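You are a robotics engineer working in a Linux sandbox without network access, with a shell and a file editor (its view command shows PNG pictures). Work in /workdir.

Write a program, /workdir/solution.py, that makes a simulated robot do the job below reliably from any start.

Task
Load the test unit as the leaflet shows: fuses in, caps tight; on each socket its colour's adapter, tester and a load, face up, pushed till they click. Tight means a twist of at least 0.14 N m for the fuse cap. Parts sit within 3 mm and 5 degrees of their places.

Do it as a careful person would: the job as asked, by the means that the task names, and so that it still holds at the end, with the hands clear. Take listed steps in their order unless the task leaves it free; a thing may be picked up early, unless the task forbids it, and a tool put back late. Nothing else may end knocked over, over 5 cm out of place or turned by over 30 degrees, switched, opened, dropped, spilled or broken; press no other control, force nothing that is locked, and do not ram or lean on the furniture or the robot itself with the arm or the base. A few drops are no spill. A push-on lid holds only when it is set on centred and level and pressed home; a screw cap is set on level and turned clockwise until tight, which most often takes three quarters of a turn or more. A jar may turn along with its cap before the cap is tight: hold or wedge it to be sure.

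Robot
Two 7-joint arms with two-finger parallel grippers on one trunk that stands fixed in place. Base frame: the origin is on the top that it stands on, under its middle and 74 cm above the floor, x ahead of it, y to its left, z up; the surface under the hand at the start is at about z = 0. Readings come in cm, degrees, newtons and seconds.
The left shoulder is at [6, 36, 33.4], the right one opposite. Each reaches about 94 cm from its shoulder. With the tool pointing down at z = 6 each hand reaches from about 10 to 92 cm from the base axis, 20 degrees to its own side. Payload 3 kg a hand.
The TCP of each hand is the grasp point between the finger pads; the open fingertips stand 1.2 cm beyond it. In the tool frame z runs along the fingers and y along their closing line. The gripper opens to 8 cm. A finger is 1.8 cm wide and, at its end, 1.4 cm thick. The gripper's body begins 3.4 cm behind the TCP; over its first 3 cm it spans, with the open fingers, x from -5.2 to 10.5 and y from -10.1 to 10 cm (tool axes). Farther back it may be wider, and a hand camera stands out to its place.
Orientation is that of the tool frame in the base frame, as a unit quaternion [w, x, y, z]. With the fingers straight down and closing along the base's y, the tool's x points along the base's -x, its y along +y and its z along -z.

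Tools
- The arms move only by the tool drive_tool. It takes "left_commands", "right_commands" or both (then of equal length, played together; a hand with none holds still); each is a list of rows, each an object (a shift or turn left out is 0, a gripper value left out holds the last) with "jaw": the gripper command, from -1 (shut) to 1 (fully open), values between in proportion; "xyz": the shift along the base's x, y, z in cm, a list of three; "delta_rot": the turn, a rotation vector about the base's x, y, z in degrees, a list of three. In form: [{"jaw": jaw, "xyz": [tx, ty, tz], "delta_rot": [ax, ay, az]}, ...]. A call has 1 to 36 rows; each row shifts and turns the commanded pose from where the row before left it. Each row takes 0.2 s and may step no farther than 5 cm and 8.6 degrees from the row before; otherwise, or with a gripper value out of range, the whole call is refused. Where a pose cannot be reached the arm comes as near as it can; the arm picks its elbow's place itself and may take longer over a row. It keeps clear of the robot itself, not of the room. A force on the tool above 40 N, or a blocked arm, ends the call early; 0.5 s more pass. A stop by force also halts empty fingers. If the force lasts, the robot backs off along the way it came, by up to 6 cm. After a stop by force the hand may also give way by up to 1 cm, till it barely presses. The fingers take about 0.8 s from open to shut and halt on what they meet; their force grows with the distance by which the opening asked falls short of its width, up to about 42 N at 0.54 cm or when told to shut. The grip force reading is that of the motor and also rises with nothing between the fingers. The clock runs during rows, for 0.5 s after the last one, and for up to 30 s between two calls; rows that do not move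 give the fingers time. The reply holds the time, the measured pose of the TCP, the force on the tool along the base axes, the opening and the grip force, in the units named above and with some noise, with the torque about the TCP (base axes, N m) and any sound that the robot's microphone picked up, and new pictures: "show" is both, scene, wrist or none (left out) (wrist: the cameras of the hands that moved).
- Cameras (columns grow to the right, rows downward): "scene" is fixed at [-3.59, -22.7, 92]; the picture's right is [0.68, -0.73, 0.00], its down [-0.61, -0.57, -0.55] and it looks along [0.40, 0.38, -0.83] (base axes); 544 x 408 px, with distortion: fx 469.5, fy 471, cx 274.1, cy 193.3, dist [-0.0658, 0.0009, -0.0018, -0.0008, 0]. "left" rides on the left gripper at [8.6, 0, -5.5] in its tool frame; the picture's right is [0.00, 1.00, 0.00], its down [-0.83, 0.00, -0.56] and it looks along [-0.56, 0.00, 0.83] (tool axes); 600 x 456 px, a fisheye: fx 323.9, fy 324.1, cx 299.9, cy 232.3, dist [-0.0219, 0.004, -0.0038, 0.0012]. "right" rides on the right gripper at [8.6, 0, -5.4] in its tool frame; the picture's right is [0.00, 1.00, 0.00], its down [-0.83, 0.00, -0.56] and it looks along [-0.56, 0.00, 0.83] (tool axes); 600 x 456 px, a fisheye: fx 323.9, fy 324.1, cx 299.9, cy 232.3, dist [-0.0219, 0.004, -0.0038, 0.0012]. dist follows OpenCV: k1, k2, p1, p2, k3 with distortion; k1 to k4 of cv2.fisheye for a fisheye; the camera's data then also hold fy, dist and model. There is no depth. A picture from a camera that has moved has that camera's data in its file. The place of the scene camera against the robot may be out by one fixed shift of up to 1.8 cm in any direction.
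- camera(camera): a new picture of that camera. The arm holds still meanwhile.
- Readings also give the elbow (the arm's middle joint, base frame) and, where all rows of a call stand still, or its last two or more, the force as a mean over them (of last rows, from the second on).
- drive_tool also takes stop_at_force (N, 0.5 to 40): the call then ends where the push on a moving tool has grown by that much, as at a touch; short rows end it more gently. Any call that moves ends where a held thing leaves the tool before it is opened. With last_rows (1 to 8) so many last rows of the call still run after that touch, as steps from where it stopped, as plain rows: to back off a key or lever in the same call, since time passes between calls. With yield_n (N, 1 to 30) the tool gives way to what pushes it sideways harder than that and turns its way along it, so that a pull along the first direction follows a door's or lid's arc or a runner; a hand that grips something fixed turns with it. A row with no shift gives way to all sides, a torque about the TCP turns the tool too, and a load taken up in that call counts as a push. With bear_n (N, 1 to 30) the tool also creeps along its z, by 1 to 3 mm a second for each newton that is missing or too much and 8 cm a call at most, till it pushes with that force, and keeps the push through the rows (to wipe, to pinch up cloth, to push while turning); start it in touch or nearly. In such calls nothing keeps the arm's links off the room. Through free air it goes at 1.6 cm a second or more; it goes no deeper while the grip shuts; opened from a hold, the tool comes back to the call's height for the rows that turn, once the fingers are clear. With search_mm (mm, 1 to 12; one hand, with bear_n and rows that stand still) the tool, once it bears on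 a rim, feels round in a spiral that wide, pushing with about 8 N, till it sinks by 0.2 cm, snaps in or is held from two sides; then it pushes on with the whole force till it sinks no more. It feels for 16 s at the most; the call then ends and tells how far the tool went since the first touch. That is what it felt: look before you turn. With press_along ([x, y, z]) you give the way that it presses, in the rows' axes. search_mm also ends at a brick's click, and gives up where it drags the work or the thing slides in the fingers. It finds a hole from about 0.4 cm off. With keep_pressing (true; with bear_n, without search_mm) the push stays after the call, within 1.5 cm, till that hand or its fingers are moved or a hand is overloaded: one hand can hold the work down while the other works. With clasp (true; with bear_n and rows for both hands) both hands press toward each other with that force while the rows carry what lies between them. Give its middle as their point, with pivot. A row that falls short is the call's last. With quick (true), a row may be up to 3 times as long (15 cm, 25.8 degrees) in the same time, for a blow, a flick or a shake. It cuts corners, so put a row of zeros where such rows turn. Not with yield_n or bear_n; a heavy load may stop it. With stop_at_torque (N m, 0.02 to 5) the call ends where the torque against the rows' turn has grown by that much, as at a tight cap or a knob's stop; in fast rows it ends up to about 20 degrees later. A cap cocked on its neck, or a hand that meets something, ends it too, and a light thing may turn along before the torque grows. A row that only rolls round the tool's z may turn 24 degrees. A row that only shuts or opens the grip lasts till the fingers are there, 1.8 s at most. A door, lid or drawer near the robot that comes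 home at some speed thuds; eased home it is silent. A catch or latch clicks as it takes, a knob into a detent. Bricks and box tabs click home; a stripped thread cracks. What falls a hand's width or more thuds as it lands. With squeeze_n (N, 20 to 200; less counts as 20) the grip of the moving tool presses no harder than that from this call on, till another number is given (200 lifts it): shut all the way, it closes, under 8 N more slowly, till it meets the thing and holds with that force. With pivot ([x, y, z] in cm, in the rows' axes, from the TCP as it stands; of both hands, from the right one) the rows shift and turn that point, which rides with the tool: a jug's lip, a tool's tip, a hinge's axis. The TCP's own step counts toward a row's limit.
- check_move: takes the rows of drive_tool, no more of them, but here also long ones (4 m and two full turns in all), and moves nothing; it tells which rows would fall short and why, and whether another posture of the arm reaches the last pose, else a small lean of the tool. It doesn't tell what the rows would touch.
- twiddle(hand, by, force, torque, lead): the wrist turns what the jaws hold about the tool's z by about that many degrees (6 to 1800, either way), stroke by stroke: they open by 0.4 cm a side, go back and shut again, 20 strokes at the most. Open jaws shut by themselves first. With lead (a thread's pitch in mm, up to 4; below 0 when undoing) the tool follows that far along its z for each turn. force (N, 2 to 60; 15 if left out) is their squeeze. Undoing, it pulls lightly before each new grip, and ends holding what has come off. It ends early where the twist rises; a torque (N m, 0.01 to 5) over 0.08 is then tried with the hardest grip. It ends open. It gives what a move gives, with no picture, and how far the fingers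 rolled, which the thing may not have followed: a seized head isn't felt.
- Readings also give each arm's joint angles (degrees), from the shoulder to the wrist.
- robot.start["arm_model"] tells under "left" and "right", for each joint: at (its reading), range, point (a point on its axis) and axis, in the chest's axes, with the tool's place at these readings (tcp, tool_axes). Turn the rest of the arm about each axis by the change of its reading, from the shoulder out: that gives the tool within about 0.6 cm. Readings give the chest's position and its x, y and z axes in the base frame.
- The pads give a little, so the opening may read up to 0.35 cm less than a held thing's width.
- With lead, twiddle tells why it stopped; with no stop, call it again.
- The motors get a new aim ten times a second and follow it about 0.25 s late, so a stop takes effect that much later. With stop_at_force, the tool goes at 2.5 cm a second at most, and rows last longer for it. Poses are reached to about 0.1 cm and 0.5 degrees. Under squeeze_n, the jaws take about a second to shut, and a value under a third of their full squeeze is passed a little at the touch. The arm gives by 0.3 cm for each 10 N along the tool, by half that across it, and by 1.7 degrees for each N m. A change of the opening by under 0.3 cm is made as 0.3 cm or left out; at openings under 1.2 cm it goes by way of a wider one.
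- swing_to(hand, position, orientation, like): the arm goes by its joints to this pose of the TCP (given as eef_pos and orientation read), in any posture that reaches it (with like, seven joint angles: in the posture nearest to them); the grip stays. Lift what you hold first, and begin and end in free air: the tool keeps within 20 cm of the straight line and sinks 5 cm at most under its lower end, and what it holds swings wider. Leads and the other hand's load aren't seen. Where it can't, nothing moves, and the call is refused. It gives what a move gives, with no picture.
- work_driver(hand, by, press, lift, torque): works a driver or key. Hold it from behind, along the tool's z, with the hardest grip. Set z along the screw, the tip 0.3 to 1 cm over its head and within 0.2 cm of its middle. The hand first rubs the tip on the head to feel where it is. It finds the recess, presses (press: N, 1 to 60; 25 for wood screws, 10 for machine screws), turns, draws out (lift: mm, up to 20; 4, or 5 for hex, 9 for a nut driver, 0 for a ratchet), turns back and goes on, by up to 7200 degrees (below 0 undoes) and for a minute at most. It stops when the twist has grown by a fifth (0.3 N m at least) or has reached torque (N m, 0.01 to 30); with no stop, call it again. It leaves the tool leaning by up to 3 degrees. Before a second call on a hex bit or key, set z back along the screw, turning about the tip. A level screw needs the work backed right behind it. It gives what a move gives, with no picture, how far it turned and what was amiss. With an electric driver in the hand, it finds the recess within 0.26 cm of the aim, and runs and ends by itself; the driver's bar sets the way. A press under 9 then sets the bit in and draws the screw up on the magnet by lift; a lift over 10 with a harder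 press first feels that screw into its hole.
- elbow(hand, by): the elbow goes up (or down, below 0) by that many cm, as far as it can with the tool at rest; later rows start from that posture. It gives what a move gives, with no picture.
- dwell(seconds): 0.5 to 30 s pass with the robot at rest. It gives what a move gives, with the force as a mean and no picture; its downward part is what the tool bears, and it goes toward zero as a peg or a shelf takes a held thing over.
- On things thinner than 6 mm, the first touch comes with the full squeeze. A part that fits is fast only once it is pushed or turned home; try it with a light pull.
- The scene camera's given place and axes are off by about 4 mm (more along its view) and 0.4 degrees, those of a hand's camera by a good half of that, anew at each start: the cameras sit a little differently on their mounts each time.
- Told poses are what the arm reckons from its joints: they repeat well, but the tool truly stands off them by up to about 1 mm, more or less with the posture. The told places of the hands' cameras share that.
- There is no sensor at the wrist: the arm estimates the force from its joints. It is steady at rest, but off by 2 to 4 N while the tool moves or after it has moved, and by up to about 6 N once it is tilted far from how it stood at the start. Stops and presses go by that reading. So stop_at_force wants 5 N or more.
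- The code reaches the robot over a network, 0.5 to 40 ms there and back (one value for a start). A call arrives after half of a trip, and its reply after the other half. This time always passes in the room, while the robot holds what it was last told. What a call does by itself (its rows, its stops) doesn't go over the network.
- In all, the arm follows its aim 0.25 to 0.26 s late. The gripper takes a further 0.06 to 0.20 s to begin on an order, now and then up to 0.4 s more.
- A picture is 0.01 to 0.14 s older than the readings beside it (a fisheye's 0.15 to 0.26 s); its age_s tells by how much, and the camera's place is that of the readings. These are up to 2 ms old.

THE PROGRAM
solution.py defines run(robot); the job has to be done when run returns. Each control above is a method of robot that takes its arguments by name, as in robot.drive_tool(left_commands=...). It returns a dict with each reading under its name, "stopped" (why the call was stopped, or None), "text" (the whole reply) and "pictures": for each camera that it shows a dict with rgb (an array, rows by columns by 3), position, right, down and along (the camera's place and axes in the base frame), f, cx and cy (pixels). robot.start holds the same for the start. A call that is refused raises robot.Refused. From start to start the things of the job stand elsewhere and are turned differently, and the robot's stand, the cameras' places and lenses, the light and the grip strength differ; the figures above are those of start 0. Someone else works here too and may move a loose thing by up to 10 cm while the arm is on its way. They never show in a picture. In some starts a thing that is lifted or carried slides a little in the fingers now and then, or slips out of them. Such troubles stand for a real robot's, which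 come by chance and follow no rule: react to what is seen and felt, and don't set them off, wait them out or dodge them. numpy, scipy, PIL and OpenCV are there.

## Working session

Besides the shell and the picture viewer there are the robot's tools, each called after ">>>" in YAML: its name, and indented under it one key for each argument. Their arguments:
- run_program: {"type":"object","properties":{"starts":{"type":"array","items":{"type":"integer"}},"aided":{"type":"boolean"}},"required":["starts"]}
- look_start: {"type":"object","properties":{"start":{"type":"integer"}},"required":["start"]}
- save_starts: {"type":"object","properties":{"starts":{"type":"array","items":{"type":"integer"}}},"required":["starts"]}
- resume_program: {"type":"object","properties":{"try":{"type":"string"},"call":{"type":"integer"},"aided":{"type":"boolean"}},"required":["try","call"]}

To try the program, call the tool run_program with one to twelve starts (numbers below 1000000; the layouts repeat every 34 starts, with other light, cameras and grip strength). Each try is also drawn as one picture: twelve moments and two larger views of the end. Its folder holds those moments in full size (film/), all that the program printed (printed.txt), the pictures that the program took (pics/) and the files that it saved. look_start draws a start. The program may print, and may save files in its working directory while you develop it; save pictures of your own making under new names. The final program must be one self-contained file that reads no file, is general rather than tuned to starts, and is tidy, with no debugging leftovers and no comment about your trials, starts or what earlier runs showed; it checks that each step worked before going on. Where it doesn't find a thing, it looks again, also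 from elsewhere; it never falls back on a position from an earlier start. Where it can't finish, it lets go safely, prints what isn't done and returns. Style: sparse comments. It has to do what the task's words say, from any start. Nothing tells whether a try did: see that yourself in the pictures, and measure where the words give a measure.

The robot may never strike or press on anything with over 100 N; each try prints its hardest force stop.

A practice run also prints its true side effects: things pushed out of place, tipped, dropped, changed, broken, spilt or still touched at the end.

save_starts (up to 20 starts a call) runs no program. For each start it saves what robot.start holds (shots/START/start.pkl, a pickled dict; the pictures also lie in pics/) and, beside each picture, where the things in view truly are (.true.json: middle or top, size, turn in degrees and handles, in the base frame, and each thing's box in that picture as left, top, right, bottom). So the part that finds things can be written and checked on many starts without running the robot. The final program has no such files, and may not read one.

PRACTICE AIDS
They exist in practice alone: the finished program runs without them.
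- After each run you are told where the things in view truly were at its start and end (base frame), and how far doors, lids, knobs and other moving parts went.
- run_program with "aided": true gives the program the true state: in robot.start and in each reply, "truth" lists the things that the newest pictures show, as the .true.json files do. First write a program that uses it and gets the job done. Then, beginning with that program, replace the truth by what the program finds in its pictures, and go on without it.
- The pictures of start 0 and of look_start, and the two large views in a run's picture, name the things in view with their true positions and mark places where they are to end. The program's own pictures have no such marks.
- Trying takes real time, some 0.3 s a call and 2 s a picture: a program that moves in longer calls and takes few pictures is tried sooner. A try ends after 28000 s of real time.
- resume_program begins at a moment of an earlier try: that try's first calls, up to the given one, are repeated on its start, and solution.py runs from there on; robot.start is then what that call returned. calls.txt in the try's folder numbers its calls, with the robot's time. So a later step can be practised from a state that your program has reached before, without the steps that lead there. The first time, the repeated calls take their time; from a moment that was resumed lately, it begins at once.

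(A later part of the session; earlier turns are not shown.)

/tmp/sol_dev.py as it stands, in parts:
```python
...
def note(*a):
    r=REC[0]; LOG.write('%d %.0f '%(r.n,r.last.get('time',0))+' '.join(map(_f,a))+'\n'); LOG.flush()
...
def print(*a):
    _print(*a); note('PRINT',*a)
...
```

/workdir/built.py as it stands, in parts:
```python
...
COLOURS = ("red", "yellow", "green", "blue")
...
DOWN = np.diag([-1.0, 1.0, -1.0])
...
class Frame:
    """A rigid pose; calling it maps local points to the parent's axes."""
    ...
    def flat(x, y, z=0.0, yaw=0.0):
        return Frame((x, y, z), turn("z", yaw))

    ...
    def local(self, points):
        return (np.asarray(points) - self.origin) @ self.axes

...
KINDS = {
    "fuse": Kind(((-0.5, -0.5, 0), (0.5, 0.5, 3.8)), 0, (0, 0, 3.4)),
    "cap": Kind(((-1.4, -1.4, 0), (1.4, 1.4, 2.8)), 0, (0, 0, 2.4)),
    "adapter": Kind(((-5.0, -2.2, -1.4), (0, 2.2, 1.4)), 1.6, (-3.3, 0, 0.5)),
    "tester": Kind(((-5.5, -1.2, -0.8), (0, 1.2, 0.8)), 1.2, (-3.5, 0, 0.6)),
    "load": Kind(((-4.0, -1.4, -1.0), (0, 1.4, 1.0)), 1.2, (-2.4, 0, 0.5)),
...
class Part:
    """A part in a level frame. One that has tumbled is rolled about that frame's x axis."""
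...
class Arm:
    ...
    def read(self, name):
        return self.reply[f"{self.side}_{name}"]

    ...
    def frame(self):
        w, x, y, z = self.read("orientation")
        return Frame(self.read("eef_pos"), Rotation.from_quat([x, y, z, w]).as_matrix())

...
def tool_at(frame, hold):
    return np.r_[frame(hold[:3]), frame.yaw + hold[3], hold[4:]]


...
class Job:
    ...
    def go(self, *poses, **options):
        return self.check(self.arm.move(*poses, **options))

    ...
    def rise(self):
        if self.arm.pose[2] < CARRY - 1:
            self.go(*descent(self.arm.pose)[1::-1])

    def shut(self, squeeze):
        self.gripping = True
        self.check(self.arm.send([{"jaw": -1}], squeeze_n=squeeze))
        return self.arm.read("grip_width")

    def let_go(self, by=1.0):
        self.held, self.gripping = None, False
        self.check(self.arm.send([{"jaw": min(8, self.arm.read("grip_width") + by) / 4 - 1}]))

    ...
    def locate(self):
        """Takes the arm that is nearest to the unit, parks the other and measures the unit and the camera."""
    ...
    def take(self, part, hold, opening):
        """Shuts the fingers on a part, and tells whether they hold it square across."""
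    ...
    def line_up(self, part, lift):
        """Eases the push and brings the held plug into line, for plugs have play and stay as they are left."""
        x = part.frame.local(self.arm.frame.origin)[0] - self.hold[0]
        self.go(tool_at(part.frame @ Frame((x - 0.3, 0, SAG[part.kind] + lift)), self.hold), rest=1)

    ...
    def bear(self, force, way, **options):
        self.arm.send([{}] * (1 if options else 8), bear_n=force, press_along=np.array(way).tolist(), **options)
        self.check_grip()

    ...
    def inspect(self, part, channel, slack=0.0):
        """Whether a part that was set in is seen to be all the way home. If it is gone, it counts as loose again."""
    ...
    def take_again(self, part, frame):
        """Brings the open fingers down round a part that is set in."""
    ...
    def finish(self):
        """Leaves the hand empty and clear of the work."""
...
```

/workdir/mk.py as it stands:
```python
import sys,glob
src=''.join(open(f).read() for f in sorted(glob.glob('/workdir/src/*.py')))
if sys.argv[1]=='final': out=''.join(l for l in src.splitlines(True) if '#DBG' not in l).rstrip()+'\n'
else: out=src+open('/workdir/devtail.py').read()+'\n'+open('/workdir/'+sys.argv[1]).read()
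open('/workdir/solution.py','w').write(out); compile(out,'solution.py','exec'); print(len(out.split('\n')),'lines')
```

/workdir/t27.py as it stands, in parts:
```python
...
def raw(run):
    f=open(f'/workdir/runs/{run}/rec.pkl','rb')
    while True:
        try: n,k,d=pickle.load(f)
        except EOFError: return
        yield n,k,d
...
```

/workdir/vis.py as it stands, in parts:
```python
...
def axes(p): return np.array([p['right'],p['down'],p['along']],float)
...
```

```bash
cd /workdir && tail -8 runs/048_start109/calls.txt; tail -3 runs/048_start113/calls.txt;  tail -3 runs/048_start110/calls.txt; ls shots | tail -30; python3 - <<'E'
import pickle
for s in (109,110):
    d=pickle.load(open(f'/workdir/shots/{s}/start.pkl','rb')); print(list(d)); print(d['arm_model']['right']['point'][0],d['arm_model']['left']['point'][0], d['chest position'])
E
```

```text
1077 1534.5 s drive_tool
1078 1535.8 s drive_tool
1079 1536.8 s drive_tool
1080 1537.7 s drive_tool
1081 1537.8 s camera
1082 1539.3 s drive_tool
1083 1539.4 s camera
1084 1540.8 s drive_tool
1047 1449.0 s drive_tool
1048 1449.0 s camera
1049 1450.6 s drive_tool
1139 1573.5 s swing_to
1140 1575.0 s drive_tool
1141 1577.4 s swing_to
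12
13
14
15
16
17
18
19
2
20
21
22
23
24
25
26
27
28
29
3
30
31
32
33
4
5
6
7
8
9
['stopped', 'text', 'time', 'left_eef_pos', 'left_orientation', 'left_wrist_force', 'left_moment', 'left_grip_width', 'left_grasp_force', 'left_joint angles', 'left_elbow', 'right_eef_pos', 'right_orientation', 'right_wrist_force', 'right_moment', 'right_grip_width', 'right_grasp_force', 'right_joint angles', 'right_elbow', 'chest position', 'chest axes', 'pictures', 'arm_model']
[6.0, -36.0, 0.0] [6.0, 36.0, 0.0] [0.02, -0.02, 33.4]
['stopped', 'text', 'time', 'left_eef_pos', 'left_orientation', 'left_wrist_force', 'left_moment', 'left_grip_width', 'left_grasp_force', 'left_joint angles', 'left_elbow', 'right_eef_pos', 'right_orientation', 'right_wrist_force', 'right_moment', 'right_grip_width', 'right_grasp_force', 'right_joint angles', 'right_elbow', 'chest position', 'chest axes', 'pictures', 'arm_model']
[6.0, -36.0, 0.0] [6.0, 36.0, 0.0] [0.0, 0.01, 33.41]
```

```bash
cd /workdir && python3 - <<'E'
import pickle
d=pickle.load(open('/workdir/shots/109/start.pkl','rb'))
open('/workdir/e10h.py','w').write('MODEL=%r\n'%d['arm_model']+'''
def setup(robot,y,ch):
    robot.start=dict(robot.start,arm_model=MODEL)
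    job=Job(robot); job.glimpse_unit=lambda:Frame.flat(45.3,y); job.take_stock=lambda *a:None
    job.locate(); arm=job.arm
    for kind in KINDS:
        for c in range(4):
            p=Part(kind,COLOURS[c] if kind in('adapter','tester') else None,job.plan.home(kind,c)); p.clicked=True; job.room.fitted[kind,c]=p
    def st(ch=ch):
        home=job.plan.home('load',ch)
        T=sorted([t for t in arm.reply.get('truth') or [] if t['name'][:4] in('load','usb ','powe') and abs(t['centre'][1]-home.origin[1])<1 and t['centre'][2]>2.2],key=lambda t:t['centre'][0])
        return ' '.join('%.1f,%.1f/%d'%(t['centre'][0],t['centre'][2],t['tilt']) for t in T[:3])+' z%.2f p%.1f F%.0f,%.0f M%.2f'%(arm.frame.origin[2],Rotation.from_matrix(arm.frame.axes@DOWN).as_euler('ZYX',degrees=True)[1],*arm.read('wrist_force')[::2],arm.read('moment')[1])
    return job,arm,st
''')
E
cat e10h.py > e10.py; cat >> e10.py <<'E'
def main(robot):
    ch=2; job,arm,st=setup(robot,-20,ch); part=job.room.fitted['load',ch]; home=job.plan.home('load',ch)
    for rep in range(2):
        job.inspect(part,ch); note('EXP start',st())
        job.take(part,*job.take_again(part,part.frame)); job.held,part.frame=None,home; note('EXP taken',job.hold,st())
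        job.bear(25,home.axes[:,0]); note('EXP push',st())
        job.line_up(part,0); note('EXP line',st())
        job.let_go(); note('EXP free',st())
        job.rise(); note('EXP up',st())
    hold,opening=job.take_again(part,home)
    for push,ease in((0,0),(25,.3),(25,.7)):
        for sag in (0.2,0.35,0.5,0.7):
            job.go(tool_at(home,hold)+(-.15,0,-0.2,0,0,0),rest=1); s=st()
            job.shut(200); job.hold=hold
            if push: job.bear(push,home.axes[:,0])
            a=st(); x=home.local(arm.frame.origin)[0]-hold[0]
            job.go(tool_at(home@Frame((x-ease,0,sag-.2)),hold),rest=1); b=st()
            job.let_go(); note('EXP',push,ease,sag,s,'|',a,'|',b,'|',st())
    job.finish()
E
python3 mk.py e10.py
```

```text
1718 lines
```

>>> resume_program:
  try: "048_start109"
  call: 1084
  aided: true

```text
start 109: the program ran to its end; ended at 1573 s after 27 calls; force stops 1, the hardest at 40 N; side effects: none; picture: runs/050_start109/film.png
truly, at the start (base frame, cm): cartridge fuse middle [47.7, 7.5, 1.9], turned 14.0 degrees; cartridge fuse middle [26.3, -31.8, 1.9], turned 138.0 degrees; cartridge fuse middle [43.6, -26.4, 1.9], turned 72.0 degrees; power adapter middle [38.8, 0.5, 1.6], turned -85.0 degrees; usb tester middle [20.1, -49.2, 0.8], turned -80.0 degrees; load resistor middle [22.0, -43.9, 1.0], turned -79.0 degrees; fuse cap middle [22.2, -37.4, 1.4], turned -33.0 degrees; power adapter middle [28.6, 0.0, 1.6], turned -94.0 degrees; usb tester middle [33.6, -27.8, 0.8], turned -78.0 degrees; load resistor middle [37.5, -52.6, 1.0], turned -109.0 degrees; fuse cap middle [28.7, -52.4, 1.4], turned -69.0 degrees; power adapter middle [38.4, 7.0, 1.6], turned -87.0 degrees; usb tester middle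 [31.0, -42.9, 0.8], turned -76.0 degrees; load resistor middle [43.4, -41.2, 1.0], turned -75.0 degrees; fuse cap middle [54.2, 12.5, 1.4], turned -6.0 degrees; power adapter middle [29.5, 6.4, 1.6], turned -92.0 degrees
truly, at the end (base frame, cm): cartridge fuse middle [49.7, -8.8, 6.1], turned 19.0 degrees; cartridge fuse middle [49.7, -31.2, 6.1], turned 87.0 degrees; power adapter middle [43.3, -8.7, 3.2], turned -90.0 degrees; usb tester middle [37.7, -8.7, 3.2], turned -90.0 degrees; load resistor middle [32.8, -23.7, 3.0], turned -90.0 degrees; fuse cap middle [49.7, -31.2, 7.2], turned -49.0 degrees; power adapter middle [43.3, -16.2, 3.2], turned -90.0 degrees; usb tester middle [37.7, -16.2, 3.1], turned -90.0 degrees; load resistor middle [32.8, -8.7, 3.1], turned -90.0 degrees; fuse cap middle [49.7, -23.7, 7.2], turned -52.0 degrees; power adapter middle [43.3, -23.7, 3.2], turned -90.0 degrees; usb tester middle [37.7, -23.7, 3.1], turned -90.0 degrees; load resistor middle [32.8, -31.2, 3.1], turned -90.0 degrees; fuse cap middle [49.7, -8.7, 7.2], turned 53.0 degrees; power adapter middle [43.3, -31.2, 3.2], turned -90.0 degrees; usb tester middle [37.7, -31.2, 3.1], turned -90.0 degrees
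CRASH Failed('the load is out of reach') take_again:1540 < main:1703 < run:1680
end t=1572.6 cpu=4 calls=27
```

```bash
cd /workdir; ls runs | tail -3; cat runs/050_start109/log.txt | cut -c1-250; python3 - <<'E'
import sys; sys.path.insert(0,'/workdir')
from t27 import *
for i,(n,k,d) in enumerate(raw('050_start109')):
    T=[(t['name'][:4],t['centre'],t['tilt']) for t in d.get('truth') or [] if abs(t['centre'][1]+23.7)<1 and t['centre'][0]<45]
    print(i,n,T,d.get('right_joint angles'), d['text'][:600] if n=='check_move' else '')
E
```

```text
048_start112
048_start113
050_start109
20 1558 cal [45.23 -19.83 0] 0.03 0.63
22 1564 sight 1.00 [-0.01 -0.12 -0.01] -0.03
24 1566 sight 0.00 [0 0 0] 0.00
24 1566 seen load 0.94 -0.31 3.03 
24 1566 EXP start 32.8,3.0/91 37.7,3.1/91 43.3,3.2/90 z12.50 p20.1 F-1,0 M-0.40
27 1573 unreachable [31.94 -23.68 3.51 -0.12 -1.69 0]
27 1573 PRINT CRASH Failed('the load is out of reach') take_again:1540 < main:1703 < run:1680
27 1573 PRINT end t=1572.6 cpu=4 calls=27
0 start [('load', [32.8, -23.7, 3.0], 91), ('powe', [43.3, -23.7, 3.2], 90), ('usb ', [37.7, -23.7, 3.1], 91)] [15.3, -28.3, 9.6, 151.6, 5.5, 56.4, 20.7] 
1 drive_tool [('load', [32.8, -23.7, 3.0], 91), ('powe', [43.3, -23.7, 3.2], 90), ('usb ', [37.7, -23.7, 3.1], 91)] [15.4, -28.3, 9.6, 151.6, 5.6, 56.3, 20.6] 
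2 drive_tool [('load', [32.8, -23.7, 3.0], 91), ('powe', [43.3, -23.7, 3.2], 90), ('usb ', [37.7, -23.7, 3.1], 91)] [15.1, -31.3, 9.2, 146.2, 5.0, 65.0, 20.8] 
3 drive_tool [('load', [32.8, -23.7, 3.0], 91), ('powe', [43.3, -23.7, 3.2], 90), ('usb ', [37.7, -23.7, 3.1], 91)] [2.4, -7.5, -12.6, 139.7, -15.9, 64.3, -30.7] 
4 camera [('load', [32.8, -23.7, 3.0], 91), ('powe', [43.3, -23.7, 3.2], 90), ('usb ', [37.7, -23.7, 3.1], 91)] None 
5 drive_tool [('load', [32.8, -23.7, 3.0], 91), ('powe', [43.3, -23.7, 3.2], 90), ('usb ', [37.7, -23.7, 3.1], 91)] [-4.4, -34.5, -12.5, 163.9, -19.2, 72.5, -18.9] 
6 camera [('load', [32.8, -23.7, 3.0], 91), ('powe', [43.3, -23.7, 3.2], 90), ('usb ', [37.7, -23.7, 3.1], 91)] None 
7 drive_tool [('load', [32.8, -23.7, 3.0], 91), ('powe', [43.3, -23.7, 3.2], 90), ('usb ', [37.7, -23.7, 3.1], 91)] [10.3, -33.6, 2.9, 163.5, 6.8, 73.8, 8.9] 
8 camera [('load', [32.8, -23.7, 3.0], 91), ('powe', [43.3, -23.7, 3.2], 90), ('usb ', [37.7, -23.7, 3.1], 91)] None 
9 drive_tool [('load', [32.8, -23.7, 3.0], 91), ('powe', [43.3, -23.7, 3.2], 90), ('usb ', [37.7, -23.7, 3.1], 91)] [16.1, -11.4, -0.1, 152.2, -12.5, 47.7, -39.9] 
10 camera [('load', [32.8, -23.7, 3.0], 91), ('powe', [43.3, -23.7, 3.2], 90), ('usb ', [37.7, -23.7, 3.1], 91)] None 
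11 drive_tool [('load', [32.8, -23.7, 3.0], 91), ('powe', [43.3, -23.7, 3.2], 90), ('usb ', [37.7, -23.7, 3.1], 91)] [11.6, -4.0, 0.5, 135.3, 4.6, 68.3, 10.1] 
12 camera [('load', [32.8, -23.7, 3.0], 91), ('powe', [43.3, -23.7, 3.2], 90), ('usb ', [37.7, -23.7, 3.1], 91)] None 
13 drive_tool [('load', [32.8, -23.7, 3.0], 91), ('powe', [43.3, -23.7, 3.2], 90), ('usb ', [37.7, -23.7, 3.1], 91)] [17.6, -5.8, 12.0, 147.5, 21.2, 39.1, 78.0] 
14 camera [('load', [32.8, -23.7, 3.0], 91), ('powe', [43.3, -23.7, 3.2], 90), ('usb ', [37.7, -23.7, 3.1], 91)] None 
15 drive_tool [('load', [32.8, -23.7, 3.0], 91), ('powe', [43.3, -23.7, 3.2], 90), ('usb ', [37.7, -23.7, 3.1], 91)] [27.9, -17.7, 12.1, 150.8, 20.0, 67.3, 27.4] 
16 camera [('load', [32.8, -23.7, 3.0], 91), ('powe', [43.3, -23.7, 3.2], 90), ('usb ', [37.7, -23.7, 3.1], 91)] None 
17 drive_tool [('load', [32.8, -23.7, 3.0], 91), ('powe', [43.3, -23.7, 3.2], 90), ('usb ', [37.7, -23.7, 3.1], 91)] [33.5, 1.1, 21.6, 132.0, 25.9, 58.4, 53.9] 
18 camera [('load', [32.8, -23.7, 3.0], 91), ('powe', [43.3, -23.7, 3.2], 90), ('usb ', [37.7, -23.7, 3.1], 91)] None 
19 drive_tool [('load', [32.8, -23.7, 3.0], 91), ('powe', [43.3, -23.7, 3.2], 90), ('usb ', [37.7, -23.7, 3.1], 91)] [28.4, 15.9, 14.7, 112.3, 17.6, 59.7, 62.9] 
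20 camera [('load', [32.8, -23.7, 3.0], 91), ('powe', [43.3, -23.7, 3.2], 90), ('usb ', [37.7, -23.7, 3.1], 91)] None 
21 drive_tool [('load', [32.8, -23.7, 3.0], 91), ('powe', [43.3, -23.7, 3.2], 90), ('usb ', [37.7, -23.7, 3.1], 91)] [14.0, -2.3, 5.5, 155.2, 9.4, 46.6, 11.5] 
22 camera [('load', [32.8, -23.7, 3.0], 91), ('powe', [43.3, -23.7, 3.2], 90), ('usb ', [37.7, -23.7, 3.1], 91)] None 
23 drive_tool [('load', [32.8, -23.7, 3.0], 91), ('powe', [43.3, -23.7, 3.2], 90), ('usb ', [37.7, -23.7, 3.1], 91)] [23.1, 7.6, 14.5, 142.4, 14.0, 47.3, 26.4] 
24 camera [('load', [32.8, -23.7, 3.0], 91), ('powe', [43.3, -23.7, 3.2], 90), ('usb ', [37.7, -23.7, 3.1], 91)] None 
25 drive_tool [('load', [32.8, -23.7, 3.0], 91), ('powe', [43.3, -23.7, 3.2], 90), ('usb ', [37.7, -23.7, 3.1], 91)] [-18.9, -30.8, 62.5, 173.7, 54.8, 32.5, -9.2] 
26 swing_to [('load', [32.8, -23.7, 3.0], 91), ('powe', [43.3, -23.7, 3.2], 90), ('usb ', [37.7, -23.7, 3.1], 91)] [68.5, -29.2, -59.3, 173.8, -53.9, 32.0, 61.3] 
27 check_move [('load', [32.8, -23.7, 3.0], 91), ('powe', [43.3, -23.7, 3.2], 90), ('usb ', [37.7, -23.7, 3.1], 91)] None right hand would fall short: row 1 (row 1: the arm would meet the robot's body; short by 4.3 cm and 0.0 degrees; another posture of the arm reaches the last pose)
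```

```bash
cd /workdir; ls; wc -l src/*; cat src/n_plan.py; cat e10h.py e10.py
```

```text
__pycache__
a.txt
b.txt
ba.pkl
ba.py
base.py
base2.py
built.py
cal.pkl
det
devtail.py
dist.py
e1.py
e10.py
e10h.py
e2.py
e3.py
e4.py
e5.py
e6.py
e7.py
e8.py
e9.py
ed.py
fa.npy
fb.npy
final_v7.py
fitunit.py
full.py
ik2.py
kin.py
kin2.py
ld.py
lg.py
lst.py
m2.py
meas.py
mk.py
p1.py
p2.py
p3.py
pics
runs
shots
solution.py
src
src_v1
src_v2
src_v3
src_v4
src_v5
src_v6
src_v7
start0
t1.py
t10.py
t11.py
t12.py
t13.py
t14.py
t15.py
t16.py
t17.py
t18.py
t19.py
t2.py
t20.py
t21.py
t22.py
t23.py
t24.py
t25.py
t26.py
t27.py
t28.py
t29.py
t3.py
t30.py
t31.py
t32.py
t33.py
t34.py
t35.py
t36.py
t37.py
t38.py
t39.py
t4.py
t40.py
t41.py
t42.py
t43.py
t44.py
t45.py
t46.py
t47.py
t48.py
t49.py
t5.py
t50.py
t51.py
t52.py
t53.py
t54.py
t55.py
t56.py
t57.py
t58.py
t59.py
t6.py
t60.py
t61.py
t62.py
t63.py
t64.py
t65.py
t66.py
t67.py
t68.py
t69.py
t6c.py
t7.py
t70.py
t71.py
t72.py
t73.py
t74.py
t75.py
t76.py
t77.py
t78.py
t79.py
t8.py
t80.py
t81.py
t82.py
t9.py
tools.py
unitfit.pkl
v
vis.py
   88 src/a_head.py
  140 src/b_view.py
  173 src/c_shape.py
  214 src/d_parts.py
  114 src/e_room.py
  138 src/m_arm.py
  198 src/n_plan.py
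  574 src/p_job.py
 1639 total
# hold: the tool's pose in the part's axes. direct: whether the part can be fitted, or rolled toward face up, so.
Grip = collections.namedtuple("Grip", "cost hold opening direct")
CARRY = 13.0
LOOK_HEIGHT = 3.6
RELAY_COST = 5.0


def tool_at(frame, hold):
    return np.r_[frame(hold[:3]), frame.yaw + hold[3], hold[4:]]


def raised(pose, by):
    return pose + (0, 0, by, 0, 0, 0)


def above(pose, by):
    """A pose on the way down to this one. A hand that leans far comes in along its fingers."""
    axis = Frame.tool(pose).axes[:, 2] if pose[4] > 40 else np.array([0, 0, -1])
    return pose + np.r_[axis * by / axis[2], 0, 0, 0]


def hover(pose):
    """The pose at carrying height from which the hand comes down; it leans back with the tool."""
    low, axis = above(pose, LOOK_HEIGHT), Frame.tool(pose).axes[:, 2]
    return low + np.r_[axis * max(0, CARRY - low[2]) / axis[2], 0, 0, 0]


def descent(pose):
    return [hover(pose), above(pose, LOOK_HEIGHT), pose]


def swing(yaw, pitch):
    """How far a part that is held so is rolled when the hand leans over to its other side."""
    return yaw * np.sign(pitch) if abs(yaw) == 90 and pitch in (-25, 55) else 0


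@functools.cache
def hand_depth(opening, pitch, bank):
    return -Frame.tool((0, 0, 0, 0, pitch, bank))(hand_points(opening))[:, 2].min()


@functools.cache
def grip_options(kind, roll):
    """The ways to take a part from the table, simplest first. Plugs may be taken askew or end to end."""
    (low, high), (_, nose, (x, _, z)) = lying_size(kind, roll), KINDS[kind]
    middle, length, floor = (low[0] + nose) / 2, nose - low[0], low[2] + 0.2
    stances = [(lift, 0, gap, 0) for lift in (0, 0.5, 1.0) for gap in (0.75, 0.4)]
    stances += [(-1.2, 0, 0.6, 0)] if kind == "fuse" else [(0, bank, 0.7, 0) for bank in (-15, 15)]
    if nose:
        turns = [(x + shift, 0, yaw, high[1] + abs(wrap(yaw, 180)) / 45, 0.7 * abs(shift) + abs(wrap(yaw, 180)) / 20)
                 for yaw in (0, -20, 20, 160, 180, 200) for shift in (0, -0.8, 0.7, 1.4)]
        turns += [(middle, 0, yaw + skew, length / 2 + abs(skew) / 50, 1.5 + abs(skew) / 15)
                  for yaw in (-90, 90) for skew in (0, -15, 15)]
        stances += [(lift, 0, *fingers) for lift in (0, 0.5) for fingers in ((0.5, 0.3), (0.5, -0.3), (0.2, 0))]
    elif roll:
        turns = [(0, y, yaw, high[0], abs(y - 3.4) / 2) for yaw in (-90, 90) for y in (0, 0.6, 1.9, 3.4, 4.0)]
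        turns += [(0, high[1] / 2, yaw, high[1] / 2, 2) for yaw in (0, 180)]
        z, floor = 0, low[2] + 0.08
    else:
        turns = [(*shift * turn("z", yaw)[:2, 0], yaw, high[1], abs(yaw) / 300 + 2 * abs(shift))
                 for yaw in range(-180, 180, 15) for shift in (0, -0.5, 0.5)]
    options = []
    for (x, y, yaw, half, cost), pitch, (lift, bank, gap, side) in itertools.product(
            turns, (0, 8, 15, 25, 35, 45, 55, 60, 65, -25 if roll else -15), stances):
        opening = min(8, round(2 * (half + gap), 1))
        height = max(z + lift, floor + hand_depth(opening, pitch, bank))
        if height < (1.05 if nose and abs(abs(yaw) - 90) < 20 else high[2] + 0.65):
            cost += abs(pitch) / (40 if pitch > 0 else 15) + abs(bank) / 10 + 1.5 * abs(lift) + abs(side)
            direct = not bank and lift >= 0 and not (nose and yaw)
            if roll:
                direct = abs(wrap(roll + swing(yaw, pitch))) < abs(roll) and not (bank or side) and (nose or y > 3)
                cost *= 0.5 if direct else 1
            elif nose and abs(abs(yaw) - 90) < 20:  # a high finger would slip off the plug's tip
                cost += 4 * (height - z)
            options.append(Grip(cost, np.array([x, y + side, height, yaw, pitch, bank], float), opening, bool(direct)))
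    return sorted(options, key=lambda grip: grip.cost)


class Planner:
    """Chooses grips, places to put things down and ways for one arm."""

    def __init__(self, arm, room):
        self.arm, self.room, self.avoid = arm, room, []

    def reaches(self, pose):
        way = descent(pose) + [raised(hover(pose), 7)]
        return all(self.arm.reaches(one) and self.arm.foot_gap(one) > -0.3 for one in way)

    def home(self, kind, channel):
        """The frame of a part that is fitted; a cap's before it is screwed down."""
        x, z = {"fuse": (HOLDER_X, 4.2), "cap": (HOLDER_X, 6.3), "adapter": (0, PORT_Z), "tester": (-5.0, PORT_Z),
                "load": (-10.55, PORT_Z)}[kind]
        return self.room.unit @ Frame((x, CHANNEL_Y[channel], z))

    def fits(self, part, grip, home):
        """Whether the part can be brought home in this grip."""
        x, _, z, _, pitch, _ = grip.hold * (bool(part.nose), 1, 1, 1, 1, 1)
        if abs(pitch) > 35 or z > part.grip[2] + 0.55:
            return False
        pose, back = (tool_at(home @ Frame((-by, 0, 0)), (x, 0, z, 0, pitch, 0)) for by in (0, part.nose + 0.7))
        if not all(self.arm.reaches(one) for one in (pose, back, raised(back, 9))):
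            return False
        points = Frame.tool(pose)(hand_points(grip.opening))
        others = [other for other in self.room.fitted.values() if part.nose or other.kind == "cap"]
        return self.room.gaps(points[points[:, 2] > pose[2] + 0.5], others).min() > 0.4

    def grip(self, part, home, limit, without=None):
        """The cheapest grip, or None. It costs more if the part has to be put down and taken anew."""
        best, fits = None, {}
        near = [other for other in self.room.parts
                if other is not without and np.linalg.norm(other.middle - part.middle) < 18]
        for grip in grip_options(part.kind, part.roll):
            if grip.cost >= limit:
                break
            key = grip.hold[0] * part.nose, grip.hold[2], grip.hold[4]
            if grip.direct and key not in fits:
                fits[key] = home is None or part.roll != 0 or self.fits(part, grip, home)
            pose, direct = tool_at(part.frame, grip.hold), grip.direct and fits[key]
            cost = grip.cost + RELAY_COST * (home is not None and not direct)
            if cost >= limit or not self.arm.reaches(pose):
                continue
            cost += self.risk(pose, grip.opening, near, limit - cost)
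            if cost < limit and self.reaches(pose):
                best, limit = grip._replace(cost=cost, direct=direct), cost
        return best

    def risk(self, pose, opening, parts, limit=np.inf):
        points = hand_points(opening)
        cost = sum(8 / (1 + ((wrap(pose - bad) / (1.5, 1.5, 0.4, 15, 4, 7)) ** 2).sum()) for bad in self.avoid)
        cost += 3 * max(0, 1 - self.arm.foot_gap(pose)) ** 2
        rough = cost + risk(self.room.gaps(Frame.tool(pose)(points[::7]), [])) if cost < limit else cost
        if rough >= limit:
            return rough
        gaps = self.room.gaps(Frame.tool(pose)(points), parts)
        gaps[0] = min(gaps[0], self.room.clearance(Frame.tool(hover(pose))(points[::3])).min() - 0.1)
        return cost + risk(gaps)

    def blockers(self, part, home):
        """The loose parts that would be in the way, or shut in, once this one is fitted."""
        if not part.nose:
            return []
        half = part.size[1][1] + 3.2
        lane = home(grid(np.linspace(part.size[0][0] - 4, 0, 12), np.linspace(-half, half, 12), [1 - PORT_Z]))
        return [other for other in self.room.loose
                if other is not part and other.distance(lane.reshape(-1, 3)).min() < 0]

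    def crowding(self, part, home):
        """A list with the loose neighbour, if any, that is better moved away before this part is taken."""
        grip = self.grip(part, home, 60)
        best, limit = [], (grip.cost if grip else 60) - 1.5 * RELAY_COST
        for other in self.room.loose:
            if other is not part and np.linalg.norm(other.middle - part.middle) < 10:
                then = self.grip(part, home, limit, other)
                first = then and self.grip(other, None, limit - then.cost)
                if first:
                    best, limit = [other], first.cost + then.cost
        return best

    def spot(self, part, hold, opening, home):
        """A bare place to put the held part, from where it can be taken well; with no home, one off the lanes."""
        room = self.room
        local = grid(np.arange(-32, 3, 1.5), np.arange(-33, 34, 1.5), [1.2]).reshape(-1, 3)
        places = room.unit(local)
        space = np.min([room.clearance(places)] + [other.distance(places) for other in room.parts], 0)
        space = np.minimum(space, 2 * ndimage.map_coordinates(room.bare, room.cells(places)[:2], order=1) - 2)
        costs = 20 * np.exp(-space / 2.5) + np.linalg.norm(local[:, :2] - (-12, 0), axis=1) / 8
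        costs += 0.2 * (32 - np.linalg.norm(places[:, :2] - self.arm.shoulder[:2], axis=1)).clip(0)
        in_lanes = (local[:, 0] > -22.5) & (abs(local[:, 1]) < 19.5)
        allowed = (space > (2.5 if part.upright else 4)) & ~(in_lanes & (home is None))
        best, limit = None, 25
        for rank, index in enumerate(sorted(np.flatnonzero(allowed), key=lambda index: costs[index])):
            if limit < costs[index] + 2 + rank / 4:
                break
            for yaw in sorted(range(-150, 181, 30), key=abs):
                frame = Frame.flat(*places[index, :2], -part.size[0][2], room.unit.yaw + yaw)
                frame = frame @ Frame(part.centre * (-1, -1, 0))
                pose, cost = tool_at(frame, hold), costs[index] + abs(yaw) / 30
                if cost + 1 < limit and self.reaches(pose):
                    cost += self.risk(pose, opening, room.parts, limit - cost)
                    again = self.grip(Part(part.kind, part.colour, frame, part.roll), home,
                                      min(limit - cost, RELAY_COST))
                    if again:
                        best, limit = frame, cost + again.cost
        return best

    def route(self, goal, points):
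        """The lowest way to a pose over the table on which these points of the hand keep clear."""
        ways = []
        for height in (CARRY, 20, 28, 37):
            ends = [raised(pose, max(0, height - pose[2])) for pose in (self.arm.pose, goal)]
            way = [ends[0], *self.arm.arc(*ends)]
            gaps = [self.room.clearance(Frame.tool(pose)(points)).min() for pose in way]
            ways.append((min(gaps), way + [goal]))
            if min(gaps) > min(2.0, gaps[0] - 0.2, gaps[-1] - 0.2):
                return way + [goal]
        return max(ways, key=lambda way: way[0])[1]


MODEL={'left': {'at': [14.11, 9.6, 4.44, 113.52, -0.86, 56.95, 18.96], 'range': [[-164.0, 164.0], [-99.0, 99.0], [-164.0, 164.0], [6.0, 174.0], [-164.0, 164.0], [-33.0, 179.0], [-209.0, 119.0]], 'point': [[6.0, 36.0, 0.0], [6.0, 36.0, 0.0], [11.11, 34.72, 31.16], [18.82, 32.12, 29.79], [53.55, 20.32, 15.74], [53.55, 20.32, 15.74], [61.86, 17.46, 5.04]], 'axis': [[0.0, 0.0, -1.0], [0.2438, 0.9698, 0.0], [-0.1617, 0.0406, -0.986], [0.317, 0.9483, -0.0129], [-0.7924, 0.2723, 0.5459], [0.3248, 0.9458, -0.0003], [0.0006, 0.0001, 1.0]], 'slides': [False, False, False, False, False, False, False], 'tcp': [61.86, 17.46, -4.96], 'tool_axes': [[-1.0, -0.0001, 0.0006], [-0.0001, 1.0, -0.0001], [-0.0006, -0.0001, -1.0]]}, 'right': {'at': [7.38, -16.8, 8.09, 136.21, 2.71, 60.41, 13.86], 'range': [[-164.0, 164.0], [-99.0, 99.0], [-164.0, 164.0], [6.0, 174.0], [-164.0, 164.0], [-33.0, 179.0], [-209.0, 119.0]], 'point': [[6.0, -36.0, 0.0], [6.0, -36.0, 0.0], [-3.06, -37.17, 30.26], [4.55, -35.02, 32.62], [40.84, -25.7, 20.85], [40.84, -25.7, 20.85], [49.4, -23.6, 10.16]], 'axis': [[0.0, 0.0, 1.0], [-0.1284, 0.9917, 0.0], [-0.2866, -0.0371, 0.9573], [-0.2607, 0.9646, -0.0406], [0.8448, 0.2075, -0.4931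], [-0.2383, 0.9712, 0.0004], [0.0006, 0.0006, -1.0]], 'slides': [False, False, False, False, False, False, False], 'tcp': [49.4, -23.59, 0.16], 'tool_axes': [[-1.0, 0.0012, -0.0006], [0.0012, 1.0, 0.0006], [0.0006, 0.0006, -1.0]]}}

def setup(robot,y,ch):
    robot.start=dict(robot.start,arm_model=MODEL)
    job=Job(robot); job.glimpse_unit=lambda:Frame.flat(45.3,y); job.take_stock=lambda *a:None
    job.locate(); arm=job.arm
    for kind in KINDS:
        for c in range(4):
            p=Part(kind,COLOURS[c] if kind in('adapter','tester') else None,job.plan.home(kind,c)); p.clicked=True; job.room.fitted[kind,c]=p
    def st(ch=ch):
        home=job.plan.home('load',ch)
        T=sorted([t for t in arm.reply.get('truth') or [] if t['name'][:4] in('load','usb ','powe') and abs(t['centre'][1]-home.origin[1])<1 and t['centre'][2]>2.2],key=lambda t:t['centre'][0])
        return ' '.join('%.1f,%.1f/%d'%(t['centre'][0],t['centre'][2],t['tilt']) for t in T[:3])+' z%.2f p%.1f F%.0f,%.0f M%.2f'%(arm.frame.origin[2],Rotation.from_matrix(arm.frame.axes@DOWN).as_euler('ZYX',degrees=True)[1],*arm.read('wrist_force')[::2],arm.read('moment')[1])
    return job,arm,st
MODEL={'left': {'at': [14.11, 9.6, 4.44, 113.52, -0.86, 56.95, 18.96], 'range': [[-164.0, 164.0], [-99.0, 99.0], [-164.0, 164.0], [6.0, 174.0], [-164.0, 164.0], [-33.0, 179.0], [-209.0, 119.0]], 'point': [[6.0, 36.0, 0.0], [6.0, 36.0, 0.0], [11.11, 34.72, 31.16], [18.82, 32.12, 29.79], [53.55, 20.32, 15.74], [53.55, 20.32, 15.74], [61.86, 17.46, 5.04]], 'axis': [[0.0, 0.0, -1.0], [0.2438, 0.9698, 0.0], [-0.1617, 0.0406, -0.986], [0.317, 0.9483, -0.0129], [-0.7924, 0.2723, 0.5459], [0.3248, 0.9458, -0.0003], [0.0006, 0.0001, 1.0]], 'slides': [False, False, False, False, False, False, False], 'tcp': [61.86, 17.46, -4.96],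 'tool_axes': [[-1.0, -0.0001, 0.0006], [-0.0001, 1.0, -0.0001], [-0.0006, -0.0001, -1.0]]}, 'right': {'at': [7.38, -16.8, 8.09, 136.21, 2.71, 60.41, 13.86], 'range': [[-164.0, 164.0], [-99.0, 99.0], [-164.0, 164.0], [6.0, 174.0], [-164.0, 164.0], [-33.0, 179.0], [-209.0, 119.0]], 'point': [[6.0, -36.0, 0.0], [6.0, -36.0, 0.0], [-3.06, -37.17, 30.26], [4.55, -35.02, 32.62], [40.84, -25.7, 20.85], [40.84, -25.7, 20.85], [49.4, -23.6, 10.16]], 'axis': [[0.0, 0.0, 1.0], [-0.1284, 0.9917, 0.0], [-0.2866, -0.0371, 0.9573], [-0.2607, 0.9646, -0.0406], [0.8448, 0.2075, -0.4931], [-0.2383, 0.9712, 0.0004], [0.0006, 0.0006, -1.0]], 'slides': [False, False, False, False, False, False, False], 'tcp': [49.4, -23.59, 0.16], 'tool_axes': [[-1.0, 0.0012, -0.0006], [0.0012, 1.0, 0.0006], [0.0006, 0.0006, -1.0]]}}

def setup(robot,y,ch):
    robot.start=dict(robot.start,arm_model=MODEL)
    job=Job(robot); job.glimpse_unit=lambda:Frame.flat(45.3,y); job.take_stock=lambda *a:None
    job.locate(); arm=job.arm
    for kind in KINDS:
        for c in range(4):
            p=Part(kind,COLOURS[c] if kind in('adapter','tester') else None,job.plan.home(kind,c)); p.clicked=True; job.room.fitted[kind,c]=p
    def st(ch=ch):
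        home=job.plan.home('load',ch)
        T=sorted([t for t in arm.reply.get('truth') or [] if t['name'][:4] in('load','usb ','powe') and abs(t['centre'][1]-home.origin[1])<1 and t['centre'][2]>2.2],key=lambda t:t['centre'][0])
        return ' '.join('%.1f,%.1f/%d'%(t['centre'][0],t['centre'][2],t['tilt']) for t in T[:3])+' z%.2f p%.1f F%.0f,%.0f M%.2f'%(arm.frame.origin[2],Rotation.from_matrix(arm.frame.axes@DOWN).as_euler('ZYX',degrees=True)[1],*arm.read('wrist_force')[::2],arm.read('moment')[1])
    return job,arm,st
def main(robot):
    ch=2; job,arm,st=setup(robot,-20,ch); part=job.room.fitted['load',ch]; home=job.plan.home('load',ch)
    for rep in range(2):
        job.inspect(part,ch); note('EXP start',st())
        job.take(part,*job.take_again(part,part.frame)); job.held,part.frame=None,home; note('EXP taken',job.hold,st())
        job.bear(25,home.axes[:,0]); note('EXP push',st())
        job.line_up(part,0); note('EXP line',st())
        job.let_go(); note('EXP free',st())
        job.rise(); note('EXP up',st())
    hold,opening=job.take_again(part,home)
    for push,ease in((0,0),(25,.3),(25,.7)):
        for sag in (0.2,0.35,0.5,0.7):
            job.go(tool_at(home,hold)+(-.15,0,-0.2,0,0,0),rest=1); s=st()
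            job.shut(200); job.hold=hold
            if push: job.bear(push,home.axes[:,0])
            a=st(); x=home.local(arm.frame.origin)[0]-hold[0]
            job.go(tool_at(home@Frame((x-ease,0,sag-.2)),hold),rest=1); b=st()
            job.let_go(); note('EXP',push,ease,sag,s,'|',a,'|',b,'|',st())
    job.finish()
```

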